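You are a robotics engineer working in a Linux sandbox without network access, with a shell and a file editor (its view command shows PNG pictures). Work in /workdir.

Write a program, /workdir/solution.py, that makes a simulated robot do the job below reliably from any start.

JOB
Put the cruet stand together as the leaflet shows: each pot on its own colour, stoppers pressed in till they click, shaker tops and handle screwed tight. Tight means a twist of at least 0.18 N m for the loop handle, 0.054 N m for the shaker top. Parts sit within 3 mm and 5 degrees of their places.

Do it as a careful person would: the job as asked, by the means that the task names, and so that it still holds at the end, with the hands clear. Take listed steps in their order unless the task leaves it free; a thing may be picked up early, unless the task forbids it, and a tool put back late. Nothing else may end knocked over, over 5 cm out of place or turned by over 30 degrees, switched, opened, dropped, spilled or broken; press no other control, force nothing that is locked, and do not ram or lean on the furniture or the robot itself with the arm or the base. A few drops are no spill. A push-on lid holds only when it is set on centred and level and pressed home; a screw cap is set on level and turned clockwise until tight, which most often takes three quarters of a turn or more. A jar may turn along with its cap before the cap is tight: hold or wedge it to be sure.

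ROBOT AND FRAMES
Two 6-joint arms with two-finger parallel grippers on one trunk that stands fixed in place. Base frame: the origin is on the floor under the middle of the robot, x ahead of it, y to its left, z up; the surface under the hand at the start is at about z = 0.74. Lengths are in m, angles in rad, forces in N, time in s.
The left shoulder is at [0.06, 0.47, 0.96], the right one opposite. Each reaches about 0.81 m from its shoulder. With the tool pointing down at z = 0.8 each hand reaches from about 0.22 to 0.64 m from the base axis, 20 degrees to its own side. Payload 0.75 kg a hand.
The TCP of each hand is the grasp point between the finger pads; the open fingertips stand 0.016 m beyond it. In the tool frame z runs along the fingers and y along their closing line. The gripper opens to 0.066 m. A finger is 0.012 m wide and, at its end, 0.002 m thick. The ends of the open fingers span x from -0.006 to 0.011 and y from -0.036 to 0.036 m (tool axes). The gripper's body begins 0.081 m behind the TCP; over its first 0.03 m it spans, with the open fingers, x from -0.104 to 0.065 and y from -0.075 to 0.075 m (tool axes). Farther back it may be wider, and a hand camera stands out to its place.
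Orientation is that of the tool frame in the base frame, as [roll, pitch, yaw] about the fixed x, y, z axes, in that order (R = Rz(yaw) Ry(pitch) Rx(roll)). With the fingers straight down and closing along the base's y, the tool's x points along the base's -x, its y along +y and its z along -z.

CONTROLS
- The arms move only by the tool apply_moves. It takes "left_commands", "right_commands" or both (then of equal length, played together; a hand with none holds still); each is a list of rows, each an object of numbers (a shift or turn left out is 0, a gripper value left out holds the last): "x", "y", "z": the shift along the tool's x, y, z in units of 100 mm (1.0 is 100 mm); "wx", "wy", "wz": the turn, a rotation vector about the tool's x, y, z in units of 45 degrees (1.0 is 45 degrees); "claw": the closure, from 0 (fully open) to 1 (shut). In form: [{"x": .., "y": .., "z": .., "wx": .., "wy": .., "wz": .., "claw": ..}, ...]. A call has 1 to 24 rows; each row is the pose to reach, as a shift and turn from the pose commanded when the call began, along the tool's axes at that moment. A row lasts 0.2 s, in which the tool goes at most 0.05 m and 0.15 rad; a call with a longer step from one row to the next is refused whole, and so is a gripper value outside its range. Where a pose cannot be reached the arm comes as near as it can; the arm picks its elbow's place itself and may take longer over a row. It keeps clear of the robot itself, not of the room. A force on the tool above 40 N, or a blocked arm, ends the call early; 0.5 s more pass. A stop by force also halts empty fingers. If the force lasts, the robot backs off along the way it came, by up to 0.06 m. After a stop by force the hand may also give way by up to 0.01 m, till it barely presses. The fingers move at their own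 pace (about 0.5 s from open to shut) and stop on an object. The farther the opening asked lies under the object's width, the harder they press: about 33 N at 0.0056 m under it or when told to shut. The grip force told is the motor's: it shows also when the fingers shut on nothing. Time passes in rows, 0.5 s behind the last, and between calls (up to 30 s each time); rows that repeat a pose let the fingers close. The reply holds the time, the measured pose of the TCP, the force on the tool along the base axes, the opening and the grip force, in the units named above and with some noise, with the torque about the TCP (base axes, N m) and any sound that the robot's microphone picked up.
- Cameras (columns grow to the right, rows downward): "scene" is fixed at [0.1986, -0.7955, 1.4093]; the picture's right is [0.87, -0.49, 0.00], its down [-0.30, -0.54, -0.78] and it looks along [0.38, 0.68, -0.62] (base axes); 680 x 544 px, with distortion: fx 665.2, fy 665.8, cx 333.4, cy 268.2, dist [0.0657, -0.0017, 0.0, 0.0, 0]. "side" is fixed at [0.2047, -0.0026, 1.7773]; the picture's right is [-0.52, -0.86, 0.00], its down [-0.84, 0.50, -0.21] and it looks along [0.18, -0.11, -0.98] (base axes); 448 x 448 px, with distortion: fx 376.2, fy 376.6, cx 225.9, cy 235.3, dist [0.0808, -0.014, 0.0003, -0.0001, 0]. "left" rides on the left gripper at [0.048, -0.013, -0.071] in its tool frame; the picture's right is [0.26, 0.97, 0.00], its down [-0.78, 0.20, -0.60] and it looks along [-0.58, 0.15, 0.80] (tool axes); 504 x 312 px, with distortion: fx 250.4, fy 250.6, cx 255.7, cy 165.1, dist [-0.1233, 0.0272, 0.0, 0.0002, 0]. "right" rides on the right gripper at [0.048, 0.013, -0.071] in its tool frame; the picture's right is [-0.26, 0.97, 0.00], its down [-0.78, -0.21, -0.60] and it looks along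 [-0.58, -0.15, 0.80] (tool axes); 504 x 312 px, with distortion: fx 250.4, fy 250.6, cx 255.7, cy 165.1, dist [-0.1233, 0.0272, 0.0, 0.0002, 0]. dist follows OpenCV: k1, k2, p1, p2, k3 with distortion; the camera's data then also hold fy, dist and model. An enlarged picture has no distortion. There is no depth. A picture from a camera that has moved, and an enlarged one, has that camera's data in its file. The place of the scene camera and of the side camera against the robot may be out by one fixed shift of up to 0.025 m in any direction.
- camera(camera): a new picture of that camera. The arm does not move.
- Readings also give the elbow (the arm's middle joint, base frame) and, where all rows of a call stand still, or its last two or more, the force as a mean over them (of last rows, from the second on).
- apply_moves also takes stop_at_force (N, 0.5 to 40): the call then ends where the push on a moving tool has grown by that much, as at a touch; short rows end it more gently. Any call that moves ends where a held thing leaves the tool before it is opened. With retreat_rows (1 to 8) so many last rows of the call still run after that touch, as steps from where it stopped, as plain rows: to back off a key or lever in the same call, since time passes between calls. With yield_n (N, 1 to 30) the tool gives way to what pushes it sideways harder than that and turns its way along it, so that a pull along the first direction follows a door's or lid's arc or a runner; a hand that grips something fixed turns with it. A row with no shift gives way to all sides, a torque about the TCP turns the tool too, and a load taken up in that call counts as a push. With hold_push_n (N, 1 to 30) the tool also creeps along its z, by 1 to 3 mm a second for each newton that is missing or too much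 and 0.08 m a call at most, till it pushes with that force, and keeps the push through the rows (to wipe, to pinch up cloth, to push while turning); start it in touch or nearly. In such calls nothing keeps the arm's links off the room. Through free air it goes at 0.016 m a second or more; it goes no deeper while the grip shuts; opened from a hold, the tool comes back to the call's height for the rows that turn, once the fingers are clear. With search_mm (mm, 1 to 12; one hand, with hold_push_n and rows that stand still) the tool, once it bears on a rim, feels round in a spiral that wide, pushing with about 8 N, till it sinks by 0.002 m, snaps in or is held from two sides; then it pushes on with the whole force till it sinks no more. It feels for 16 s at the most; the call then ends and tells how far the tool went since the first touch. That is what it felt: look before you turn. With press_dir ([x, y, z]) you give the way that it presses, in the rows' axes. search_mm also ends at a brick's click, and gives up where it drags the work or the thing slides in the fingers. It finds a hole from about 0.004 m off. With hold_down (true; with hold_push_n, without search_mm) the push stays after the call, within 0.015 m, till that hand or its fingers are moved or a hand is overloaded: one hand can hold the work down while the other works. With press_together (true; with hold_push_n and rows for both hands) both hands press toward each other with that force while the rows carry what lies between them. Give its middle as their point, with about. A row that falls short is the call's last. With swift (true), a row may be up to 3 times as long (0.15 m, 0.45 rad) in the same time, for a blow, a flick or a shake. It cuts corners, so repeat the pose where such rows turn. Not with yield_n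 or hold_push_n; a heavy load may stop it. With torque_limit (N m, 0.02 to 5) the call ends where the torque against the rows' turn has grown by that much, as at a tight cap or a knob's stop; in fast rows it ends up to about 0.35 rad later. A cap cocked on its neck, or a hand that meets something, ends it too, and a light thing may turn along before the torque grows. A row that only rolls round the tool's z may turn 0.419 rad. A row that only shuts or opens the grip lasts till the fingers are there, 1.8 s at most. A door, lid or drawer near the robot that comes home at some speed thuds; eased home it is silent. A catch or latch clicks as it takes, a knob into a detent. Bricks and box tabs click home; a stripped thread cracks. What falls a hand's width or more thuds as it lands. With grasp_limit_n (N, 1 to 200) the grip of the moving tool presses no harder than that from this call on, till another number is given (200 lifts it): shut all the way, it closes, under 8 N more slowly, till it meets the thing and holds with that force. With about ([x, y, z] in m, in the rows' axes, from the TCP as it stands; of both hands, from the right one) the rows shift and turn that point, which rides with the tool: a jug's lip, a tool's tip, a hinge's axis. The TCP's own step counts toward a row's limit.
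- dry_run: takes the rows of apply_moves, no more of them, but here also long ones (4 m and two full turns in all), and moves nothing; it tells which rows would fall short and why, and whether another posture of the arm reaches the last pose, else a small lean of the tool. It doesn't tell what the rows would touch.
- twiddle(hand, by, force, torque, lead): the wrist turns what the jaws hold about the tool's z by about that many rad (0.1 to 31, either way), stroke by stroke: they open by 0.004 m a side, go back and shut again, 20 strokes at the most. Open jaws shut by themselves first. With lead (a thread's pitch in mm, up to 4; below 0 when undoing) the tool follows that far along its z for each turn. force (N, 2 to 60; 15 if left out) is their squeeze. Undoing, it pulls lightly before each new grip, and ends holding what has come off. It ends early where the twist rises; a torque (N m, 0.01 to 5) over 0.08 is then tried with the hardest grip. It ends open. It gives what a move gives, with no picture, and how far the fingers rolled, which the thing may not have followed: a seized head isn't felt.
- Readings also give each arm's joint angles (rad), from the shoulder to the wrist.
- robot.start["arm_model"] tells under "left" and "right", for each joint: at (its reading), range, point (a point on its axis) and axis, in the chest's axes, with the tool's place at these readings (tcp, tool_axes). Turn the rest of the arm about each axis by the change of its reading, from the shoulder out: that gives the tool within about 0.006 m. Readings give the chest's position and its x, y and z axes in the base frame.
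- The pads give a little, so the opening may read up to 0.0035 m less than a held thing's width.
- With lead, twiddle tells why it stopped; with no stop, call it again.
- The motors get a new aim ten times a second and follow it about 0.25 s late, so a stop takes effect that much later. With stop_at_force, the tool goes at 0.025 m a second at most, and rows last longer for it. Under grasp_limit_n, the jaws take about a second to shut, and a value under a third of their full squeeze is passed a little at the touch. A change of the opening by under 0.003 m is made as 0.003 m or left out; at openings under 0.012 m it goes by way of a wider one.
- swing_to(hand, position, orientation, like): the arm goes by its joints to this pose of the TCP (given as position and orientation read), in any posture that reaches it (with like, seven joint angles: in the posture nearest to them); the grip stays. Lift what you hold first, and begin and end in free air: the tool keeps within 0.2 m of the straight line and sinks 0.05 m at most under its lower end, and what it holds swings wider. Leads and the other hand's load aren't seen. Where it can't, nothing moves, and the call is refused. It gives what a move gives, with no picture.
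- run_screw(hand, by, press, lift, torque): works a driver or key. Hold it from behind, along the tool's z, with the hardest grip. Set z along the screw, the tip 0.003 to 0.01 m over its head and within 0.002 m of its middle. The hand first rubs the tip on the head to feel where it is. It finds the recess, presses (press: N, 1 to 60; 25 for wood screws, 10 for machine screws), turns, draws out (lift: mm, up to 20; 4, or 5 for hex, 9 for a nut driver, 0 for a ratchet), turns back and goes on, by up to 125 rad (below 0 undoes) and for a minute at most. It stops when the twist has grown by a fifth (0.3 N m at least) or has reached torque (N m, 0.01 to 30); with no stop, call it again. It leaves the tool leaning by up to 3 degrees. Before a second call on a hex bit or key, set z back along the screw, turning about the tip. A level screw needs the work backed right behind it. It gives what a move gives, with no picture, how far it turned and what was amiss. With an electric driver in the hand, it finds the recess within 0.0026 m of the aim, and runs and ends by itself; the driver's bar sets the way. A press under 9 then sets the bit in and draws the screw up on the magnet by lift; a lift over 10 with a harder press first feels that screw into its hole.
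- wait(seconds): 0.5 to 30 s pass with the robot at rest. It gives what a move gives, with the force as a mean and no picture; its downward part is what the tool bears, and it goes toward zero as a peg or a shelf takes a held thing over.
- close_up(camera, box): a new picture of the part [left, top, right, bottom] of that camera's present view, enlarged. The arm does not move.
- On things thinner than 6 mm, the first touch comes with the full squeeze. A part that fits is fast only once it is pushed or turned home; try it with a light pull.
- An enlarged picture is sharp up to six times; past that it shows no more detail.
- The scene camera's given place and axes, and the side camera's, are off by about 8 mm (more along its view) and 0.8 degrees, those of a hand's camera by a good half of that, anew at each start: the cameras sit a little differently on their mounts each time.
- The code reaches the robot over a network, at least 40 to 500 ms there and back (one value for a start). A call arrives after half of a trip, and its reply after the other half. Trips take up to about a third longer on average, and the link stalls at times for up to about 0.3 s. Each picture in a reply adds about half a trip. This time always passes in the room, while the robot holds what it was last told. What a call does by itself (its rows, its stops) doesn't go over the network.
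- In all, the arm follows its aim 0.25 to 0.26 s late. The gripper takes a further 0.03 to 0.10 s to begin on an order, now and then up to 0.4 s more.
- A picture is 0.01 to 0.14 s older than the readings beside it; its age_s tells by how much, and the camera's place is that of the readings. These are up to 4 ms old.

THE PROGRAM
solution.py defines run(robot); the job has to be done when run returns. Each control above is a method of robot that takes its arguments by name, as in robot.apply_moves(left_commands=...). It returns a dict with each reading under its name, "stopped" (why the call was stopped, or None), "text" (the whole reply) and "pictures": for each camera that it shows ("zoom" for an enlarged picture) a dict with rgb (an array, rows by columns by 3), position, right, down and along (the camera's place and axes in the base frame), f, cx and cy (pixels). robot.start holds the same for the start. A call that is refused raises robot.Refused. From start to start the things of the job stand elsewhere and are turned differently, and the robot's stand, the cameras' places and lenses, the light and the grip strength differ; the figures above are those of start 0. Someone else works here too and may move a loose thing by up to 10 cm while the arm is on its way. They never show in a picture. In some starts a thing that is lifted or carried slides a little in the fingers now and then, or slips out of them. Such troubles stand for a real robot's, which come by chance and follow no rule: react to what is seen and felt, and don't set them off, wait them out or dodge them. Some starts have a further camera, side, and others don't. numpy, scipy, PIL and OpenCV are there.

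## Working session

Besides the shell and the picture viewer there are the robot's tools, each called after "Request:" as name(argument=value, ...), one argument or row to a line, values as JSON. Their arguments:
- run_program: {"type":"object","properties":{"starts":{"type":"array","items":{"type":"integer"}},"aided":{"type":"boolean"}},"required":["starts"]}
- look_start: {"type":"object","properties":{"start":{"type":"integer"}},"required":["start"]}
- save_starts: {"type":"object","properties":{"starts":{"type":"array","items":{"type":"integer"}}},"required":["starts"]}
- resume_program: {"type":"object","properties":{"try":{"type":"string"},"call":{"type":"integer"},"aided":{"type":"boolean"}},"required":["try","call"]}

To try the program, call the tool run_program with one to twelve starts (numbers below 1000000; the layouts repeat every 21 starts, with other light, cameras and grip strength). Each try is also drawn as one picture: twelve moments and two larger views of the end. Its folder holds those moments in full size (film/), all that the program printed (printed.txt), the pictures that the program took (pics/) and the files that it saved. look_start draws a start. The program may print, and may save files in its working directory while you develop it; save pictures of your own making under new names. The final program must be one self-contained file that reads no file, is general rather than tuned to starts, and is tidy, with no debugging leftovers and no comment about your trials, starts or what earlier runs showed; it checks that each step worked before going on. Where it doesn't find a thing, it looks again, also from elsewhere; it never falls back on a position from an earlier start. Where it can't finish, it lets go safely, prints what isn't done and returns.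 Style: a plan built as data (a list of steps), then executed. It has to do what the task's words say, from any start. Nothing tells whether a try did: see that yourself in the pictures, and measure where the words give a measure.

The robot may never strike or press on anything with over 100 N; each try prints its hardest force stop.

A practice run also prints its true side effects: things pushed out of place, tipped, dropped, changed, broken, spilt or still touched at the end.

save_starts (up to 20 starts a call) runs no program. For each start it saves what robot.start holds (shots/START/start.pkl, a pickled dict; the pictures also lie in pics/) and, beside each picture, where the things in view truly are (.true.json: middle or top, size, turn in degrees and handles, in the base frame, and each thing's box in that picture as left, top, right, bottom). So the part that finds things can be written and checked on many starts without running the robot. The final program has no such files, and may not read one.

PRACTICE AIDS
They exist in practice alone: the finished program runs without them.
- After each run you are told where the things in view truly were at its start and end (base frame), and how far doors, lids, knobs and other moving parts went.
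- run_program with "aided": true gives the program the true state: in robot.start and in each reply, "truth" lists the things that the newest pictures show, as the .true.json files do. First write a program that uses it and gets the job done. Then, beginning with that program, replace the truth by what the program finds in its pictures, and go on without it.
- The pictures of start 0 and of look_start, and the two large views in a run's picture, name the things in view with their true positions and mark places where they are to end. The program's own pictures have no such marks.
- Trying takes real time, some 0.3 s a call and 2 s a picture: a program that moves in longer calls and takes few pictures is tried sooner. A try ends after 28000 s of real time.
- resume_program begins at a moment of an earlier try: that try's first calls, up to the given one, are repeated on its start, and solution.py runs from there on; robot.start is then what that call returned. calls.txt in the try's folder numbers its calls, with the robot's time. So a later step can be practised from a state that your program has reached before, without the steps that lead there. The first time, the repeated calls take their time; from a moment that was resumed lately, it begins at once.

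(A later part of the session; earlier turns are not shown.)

View /workdir/tmp/m.png

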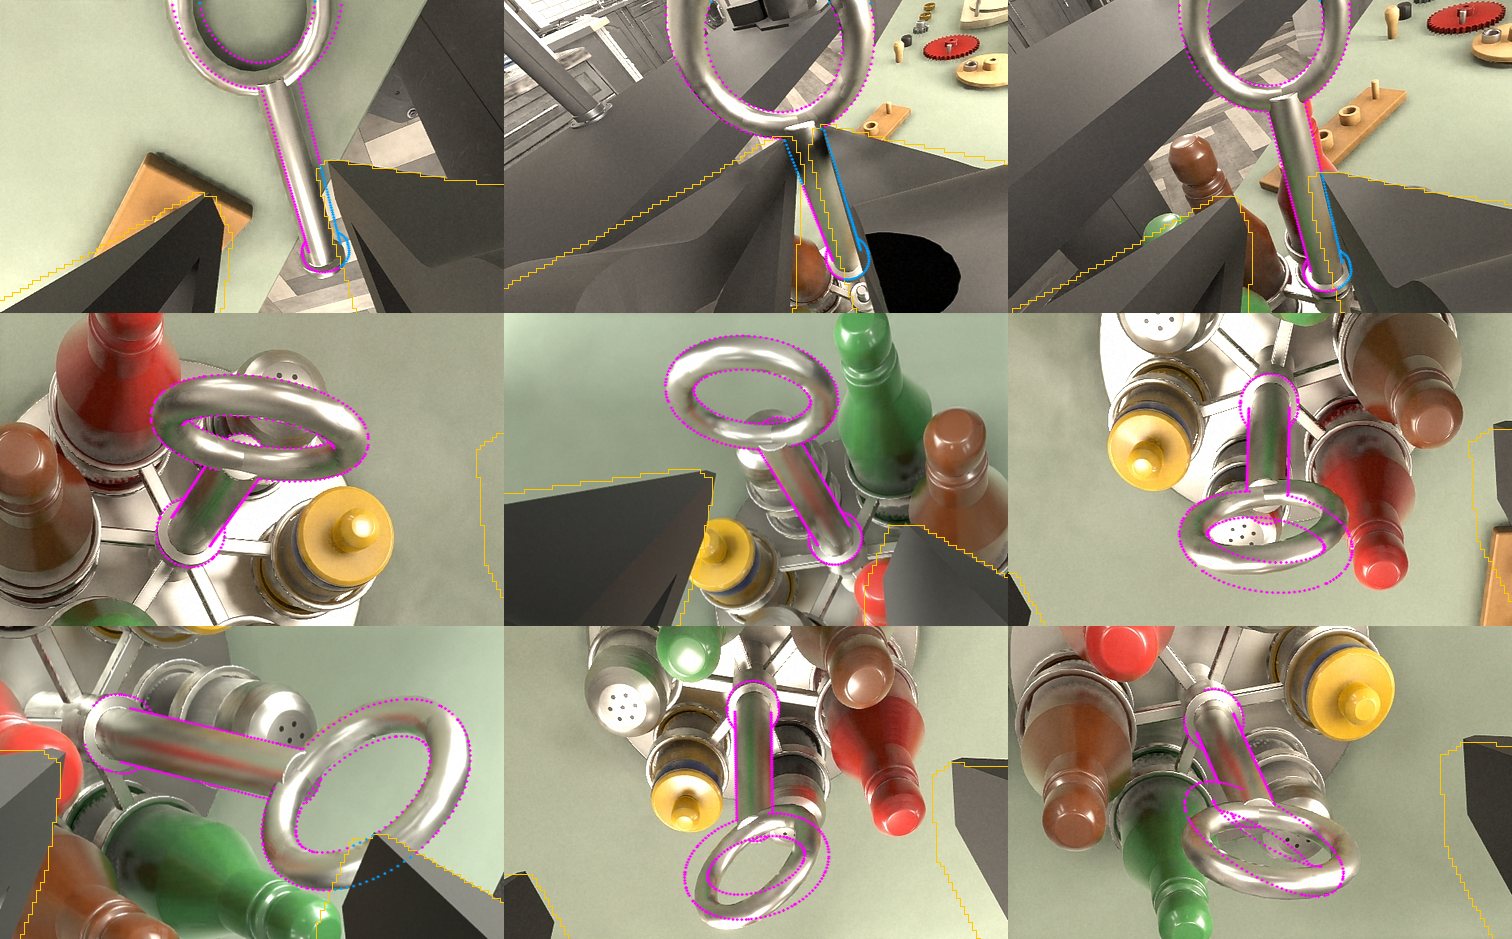

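```bash
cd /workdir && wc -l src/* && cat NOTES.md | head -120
```

```text
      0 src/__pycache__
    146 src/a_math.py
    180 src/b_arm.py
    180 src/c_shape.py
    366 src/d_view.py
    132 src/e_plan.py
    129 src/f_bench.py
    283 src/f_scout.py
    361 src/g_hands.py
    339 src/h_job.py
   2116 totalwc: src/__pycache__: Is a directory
```

```bash
cd /workdir && cat src/a_math.py src/b_arm.py
```

```text
import collections
import copy
import functools

import cv2
import numpy as np
from scipy import ndimage
from scipy.spatial import ConvexHull
from scipy.spatial.transform import Rotation

MM = 0.001
DEG = np.pi / 180
TABLE = 0.74
EX, EY, EZ = np.eye(3)
AZIMUTHS = np.arange(36) * 10 * DEG


LOG = []


def log(*a):
    for sink in LOG: sink(*a)


class Trouble(Exception):
    """A step did not work out; the text says what was seen or felt."""


class Lost(Trouble):
    def __init__(self, thing):
        super().__init__('the %s is not where it was expected' % thing.name)
        self.thing = thing


# ------------------------------------------------------------------ geometry

def unit(v):
    v = np.asarray(v, float)
    return v / (np.linalg.norm(v, axis=-1, keepdims=True) + 1e-12)


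def wrap(angle):
    return (angle + np.pi) % (2 * np.pi) - np.pi


def pose(shift=(0, 0, 0), turn=(0, 0, 0)):
    """4 x 4 transform(s) from shift(s) and rotation vector(s)."""
    shift, turn = np.broadcast_arrays(np.asarray(shift, float), np.asarray(turn, float))
    T = np.zeros(shift.shape[:-1] + (4, 4))
    T[..., :3, :3] = Rotation.from_rotvec(np.array(turn).reshape(-1, 3)).as_matrix().reshape(T[..., :3, :3].shape)
    T[..., :3, 3] = shift
    T[..., 3, 3] = 1
    return T


def spin(axis, angle):
    return pose(turn=np.asarray(angle, float)[..., None] * axis)


def nudge(six):
    return pose(six[..., :3], six[..., 3:])


def gap_between(A, B):
    """Shift and rotation vector that lead from A to B, in A's axes."""
    D = np.linalg.inv(A) @ B
    turn = Rotation.from_matrix(D[..., :3, :3].reshape(-1, 3, 3)).as_rotvec()
    return np.concatenate([D[..., :3, 3], turn.reshape(D.shape[:-2] + (3,))], -1)


def carry(T, points):
    return points @ np.swapaxes(T[..., :3, :3], -1, -2) + T[..., None, :3, 3]


def raised(T, height):
    return pose(np.asarray(height, float)[..., None] * EZ) @ T


def heading(v):
    return np.arctan2(v[..., 1], v[..., 0])


def lean(T):
    return np.arccos(np.clip(T[..., 2, 2], -1, 1))


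def plumb(T, point, height):
    """T stood upright at this height, with a point of it kept over the same spot."""
    return pose((*carry(T, point[None])[0, :2], height), EZ * heading(T[:3, 0]))


def leeway(T, frame, shifts, turns):
    """Covariance of a nudge of T, from spreads along (mm) and about (degrees) the axes of frame."""
    effect = gap_between(T, frame @ nudge(np.eye(6) * 1e-4) @ np.linalg.inv(frame) @ T) / 1e-4
    spread = np.r_[np.broadcast_to(shifts, 3) * MM, np.broadcast_to(turns, 3) * DEG]
    return effect.T * spread ** 2 @ effect


def tool_pose(point, azimuth, tilt=0.0, roll=0.0):
    """Fingers down, swung by tilt toward azimuth; with no roll the camera is on the trailing side."""
    return pose(point) @ spin(EZ, azimuth) @ spin(EY, np.pi - np.asarray(tilt)) @ spin(EZ, roll)


# ---------------------------------------------------------------- kinematics

SHOULDER = {'left': np.array([0.06, 0.47, 0.96]), 'right': np.array([0.06, -0.47, 0.96])}
JOINT_SIGN = {'left': np.array([-1, 1, 1, -1, 1, -1]), 'right': np.ones(6)}
UPPER_ARM, ELBOW_CRANK, FOREARM, HAND = 0.30585, 0.19595, 0.3, 0.1997
JOINT_LOW = np.array([-2.0, -1.6, 0.2, -2.8, -1.7, -2.82])
JOINT_HIGH = np.array([2.0, 1.17, 2.55, 2.8, 2.05, 2.82])


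def forward(shoulder, q):
    """Tool pose, and each joint's axis and a point on it."""
    q = np.asarray(q, float)
    waist = pose(shoulder, q[..., :1] * EZ)
    upper = waist @ spin(EY, q[..., 1] + ELBOW_CRANK)
    elbow = upper @ pose(UPPER_ARM * EZ, (q[..., 2:3] - ELBOW_CRANK) * EY)
    forearm = elbow @ pose(FOREARM * EZ, q[..., 3:4] * EZ)
    wrist = forearm @ spin(EY, q[..., 4])
    tool = wrist @ pose(HAND * EZ, q[..., 5:] * EZ)
    links = (waist, 2), (upper, 1), (elbow, 1), (forearm, 2), (wrist, 1), (tool, 2)
    return tool, np.stack([T[..., :3, k] for T, k in links], -2), np.stack([T[..., :3, 3] for T, _ in links], -2)


def refine(shoulder, q, T):
    """Rounded joint readings, sharpened by the tool pose T that was read with them."""
    tool, axes, points = forward(shoulder, q)
    J = np.hstack([np.cross(axes, tool[:3, 3] - points), axes])
    miss = (gap_between(tool, T).reshape(2, 3) @ tool[:3, :3].T).ravel()
    weighted = J * np.repeat([100, 3], 3)
    return q + np.linalg.solve(weighted @ J.T + 0.5 * np.eye(6), weighted @ miss)


def inverse(shoulder, T):
    """Joint angles with the elbow up and the wrist bent forward; the elbow reads 0 where T is too far."""
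    w = T[..., :3, 3] - HAND * T[..., :3, 2] - shoulder
    cosine = ((w * w).sum(-1) - UPPER_ARM ** 2 - FOREARM ** 2) / (2 * UPPER_ARM * FOREARM)
    bend = np.arccos(np.clip(cosine, -1, 1))
    waist = heading(w)
    upper = (np.arctan2(np.hypot(w[..., 0], w[..., 1]), w[..., 2])
             - np.arctan2(FOREARM * np.sin(bend), UPPER_ARM + FOREARM * np.cos(bend)))
    M = spin(EY, -upper - bend) @ spin(EZ, -waist) @ T
    return np.stack([waist, upper - ELBOW_CRANK, np.where(cosine < 1, bend + ELBOW_CRANK, 0),
                     np.arctan2(M[..., 1, 2], M[..., 0, 2]), np.arccos(np.clip(M[..., 2, 2], -1, 1)),
                     np.arctan2(M[..., 2, 1], -M[..., 2, 0])], -1)
from a_math import *


GIVE = np.array([0.3, 0.19, 0.28, 0.4, 0.4, 0]) * DEG


def camera_frame(picture):
    axes = np.stack([picture['right'], picture['down'], picture['along']], 1)
    return pose(picture['position'], Rotation.from_matrix(axes).as_rotvec())


class Arm:
    """One arm, driven in true joint angles, with its sag and joint play taken out of the commands."""

    def __init__(self, robot, side):
        self.robot, self.side = robot, side
        self.errors = np.zeros(15)
        self.slack, self.trim = np.zeros(6), np.zeros(6)
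        self.read(robot.start)
        self.first_picture = robot.start['pictures'][side]
        self.told_mount = np.linalg.inv(forward(SHOULDER[side], self.reading)[0]) @ camera_frame(self.first_picture)
        self.sent, self.snaps = self.reading, 0
        self.load = self.hold = self.grasp = self.source = None

    def read(self, reply):
        side = self.side
        T = pose(reply[side + '_position'], Rotation.from_euler('xyz', reply[side + '_orientation']).as_rotvec())
        self.reading = refine(SHOULDER[side], np.delete(reply[side + '_joint angles'], 2) * JOINT_SIGN[side], T)
        self.gap = reply[side + '_finger_gap']
        self.twist = reply[side + '_torque'][2]
        self.force = np.array(reply[side + '_force'])

    @property
    def offset(self):
        return self.errors[:6]

    @property
    def shoulder(self):
        return SHOULDER[self.side] + self.errors[6:9]

    @property
    def mount(self):
        return self.told_mount @ nudge(self.errors[9:])

    @property
    def q(self):
        return self.reading + self.offset

    @property
    def tool(self):
        return self.place(self.q)

    def place(self, q):
        return forward(self.shoulder, q)[0]

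    def solve(self, T):
        return inverse(self.shoulder, T)

    def aim(self, q, slack):
        """The command under which the joints come to rest at the reading q."""
        wrist, tip = np.linalg.norm(forward(np.zeros(3), q)[2][4:, :2], axis=1)
        droop = 2.16 * wrist + 0.8 * tip - 0.28
        sag = np.array([0, droop, 0.58, 0, 1.5 * (tip - wrist), 0])
        play = np.array([0.27, 0.18 + 0.48 * droop, 0.38, 0.1, 0.06, 0.22])
        return q + (play * slack - sag) * DEG

    def call(self, name, **arguments):
        reply = getattr(self.robot, name)(**arguments)
        self.read(reply)
        self.snaps += 'snap' in str(reply.get('heard'))
        log('    STOPPED', self.side, reply['stopped'], self.force) if reply['stopped'] else None
        log('    HEARD', reply.get('heard')) if reply.get('heard') else None
        if reply['stopped']:
            self.sent, self.slack, self.trim = self.reading, np.zeros(6), np.zeros(6)
        if self.load and self.gap < self.grasp.width - 5 * MM:
            thing, self.load = self.load, None
            thing.pose = self.tool @ self.hold
            raise Lost(thing)
        return reply

    def follow(self, path, step=0.04, claw=None, rest=0, pressed=False, strain=None, **options):
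        """Go through these joint angles; returns why the robot stopped early, if it did.

        A pressed arm is held back by something, so its command is not where its readings suggest."""
        q, slack, legs = self.sent if pressed else self.reading, self.slack, []
        last = first = self.aim(q, slack)
        for goal in np.reshape(path, (-1, 6)) - self.offset:
            way = goal - q if strain is None else strain
            slack = np.where(np.abs(way) > 0.04 * DEG, np.sign(way), slack)
            line = self.place(np.linspace(q, goal, 9))
            pace = np.linalg.norm(gap_between(line[:-1], line[1:]).reshape(-1, 2, 3), axis=2).max(0) * 8
            for between in np.linspace(q, goal, int(max(pace[0] / step, pace[1] / 0.135)) + 2)[1:]:
                command = self.aim(between, slack)
                hop = np.linalg.norm(gap_between(*self.place([last, command])).reshape(2, 3), axis=1)
                legs += [(c, slack) for c in np.linspace(last, command, int(max(hop / (0.049, 0.148))) + 2)[1:]]
                last = command
            q = goal
        legs, self.sent = legs + legs[-1:] * rest, q
        while legs:
            batch, legs = legs[:24], legs[24:]
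            moves = gap_between(self.place(first), self.place([c for c, _ in batch]))
            first, self.slack = batch[-1]
            stopped = self.rows(moves, claw, **options)
            if stopped:
                return stopped
        return None

    def rows(self, moves, claw=None, **options):
        scaled = np.reshape(moves, (-1, 6)) / np.repeat([0.1, np.pi / 4], 3)
        rows = [dict(zip(('x', 'y', 'z', 'wx', 'wy', 'wz'), map(float, row))) for row in scaled]
        if claw is not None:
            rows = [dict(row, claw=float(claw)) for row in rows]
        return self.call('apply_moves', **{self.side + '_commands': rows}, **options)['stopped']

    def line(self, goal, step=0.02, **options):
        """Straight to this pose of the tool."""
        start = self.place(self.sent + self.offset) if options.get('pressed') else self.tool
        way = gap_between(start, goal)
        count = int(max(np.linalg.norm(way[:3]) / step, np.linalg.norm(way[3:]) / 0.12)) + 1
        path = self.solve(start @ nudge(np.linspace(0, 1, count + 1)[1:, None] * way))
        return self.follow(np.unwrap(np.vstack([self.q, path]), axis=0)[1:], step * 1.2, **options)

    def settle(self, goal, point, within, tries=3):
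        """Bring a point that rides with the tool over where it would be with the tool at goal.

        The big joints have much play, so the last millimetres are made up without turning them back."""
        point = np.append(point, 1)
        for attempt in range(tries):
            now = self.tool
            miss, turn = ((goal - now) @ point)[:3], now[:3, :3] @ gap_between(now, goal)[3:]
            if np.linalg.norm(miss * (1, 1, 0.6)) > 3.5 * MM or np.linalg.norm(turn) > 1.6 * DEG:
                self.line(goal)
            elif np.linalg.norm(miss[:2]) > within:
                _, axes, points = forward(self.shoulder, self.q)
                weights = 1 / np.r_[np.array([0.3, 0.3, 2]) * MM, [0.8 * DEG] * 3]
                J = np.hstack([np.cross(axes, (now @ point)[:3] - points), axes]) * weights
                for _ in range(3):
                    change = np.linalg.solve(J @ J.T + np.eye(6) / (1.2 * DEG) ** 2, J @ (np.r_[miss, turn] * weights))
                    J[:3] *= (change * self.slack >= 0)[:3, None]
                self.follow(self.q + 0.75 * change)
            else:
                break
        return ((goal - self.tool) @ point)[:3]

    def lift(self, height, step=0.02, **options):
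        return self.line(raised(self.tool, height), step, **options)

    def roll(self, angle, pace, **options):
        """Turn the last joint alone; what the arm presses with stays on."""
        moves = np.linspace(0, angle, int(abs(angle) / pace) + 2)[1:, None] * np.eye(6)[5]
        stopped = self.rows(moves, **options)
        self.sent = np.append(self.sent[:5], self.reading[5])
        return stopped

    def idle_twist(self):
        """What the wrist's own friction reads as when it turns clockwise in free air."""
        twists = []
        for _ in range(5):
            self.roll(5 * DEG, 0.1)
            twists.append(self.twist)
        return np.median(twists[1:])

    def press(self, goal, newtons):
        """Bear straight down with about this force, keeping the tool over goal and turned like it."""
        now = self.tool
        level = self.q + wrap(self.solve(raised(goal, now[2, 3] - goal[2, 3])) - self.q)
        _, axes, points = forward(self.shoulder, self.q)
        strain = GIVE * (np.cross(axes, now[:3, 3] - points) @ (-newtons * EZ))
        self.trim += 0.6 * (level - self.q)
        return self.follow(level + strain + self.trim, 0.006, pressed=True, strain=strain)

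    def relax(self):
        """Stop pressing: bring the command back to where the arm is."""
        way = gap_between(*self.place([self.aim(self.sent, self.slack), self.aim(self.reading, 0)]))
        self.sent, self.slack, self.trim = self.reading, np.zeros(6), np.zeros(6)
        count = int(max(np.linalg.norm(way.reshape(2, 3), axis=1) / (0.045, 0.14))) + 1
        self.rows(np.linspace(0, 1, count + 1)[1:, None] * way)

    def jaws(self, gap, **options):
        self.rows(np.zeros(6), np.clip(1 - gap / 0.066, 0, 1), **options)
```

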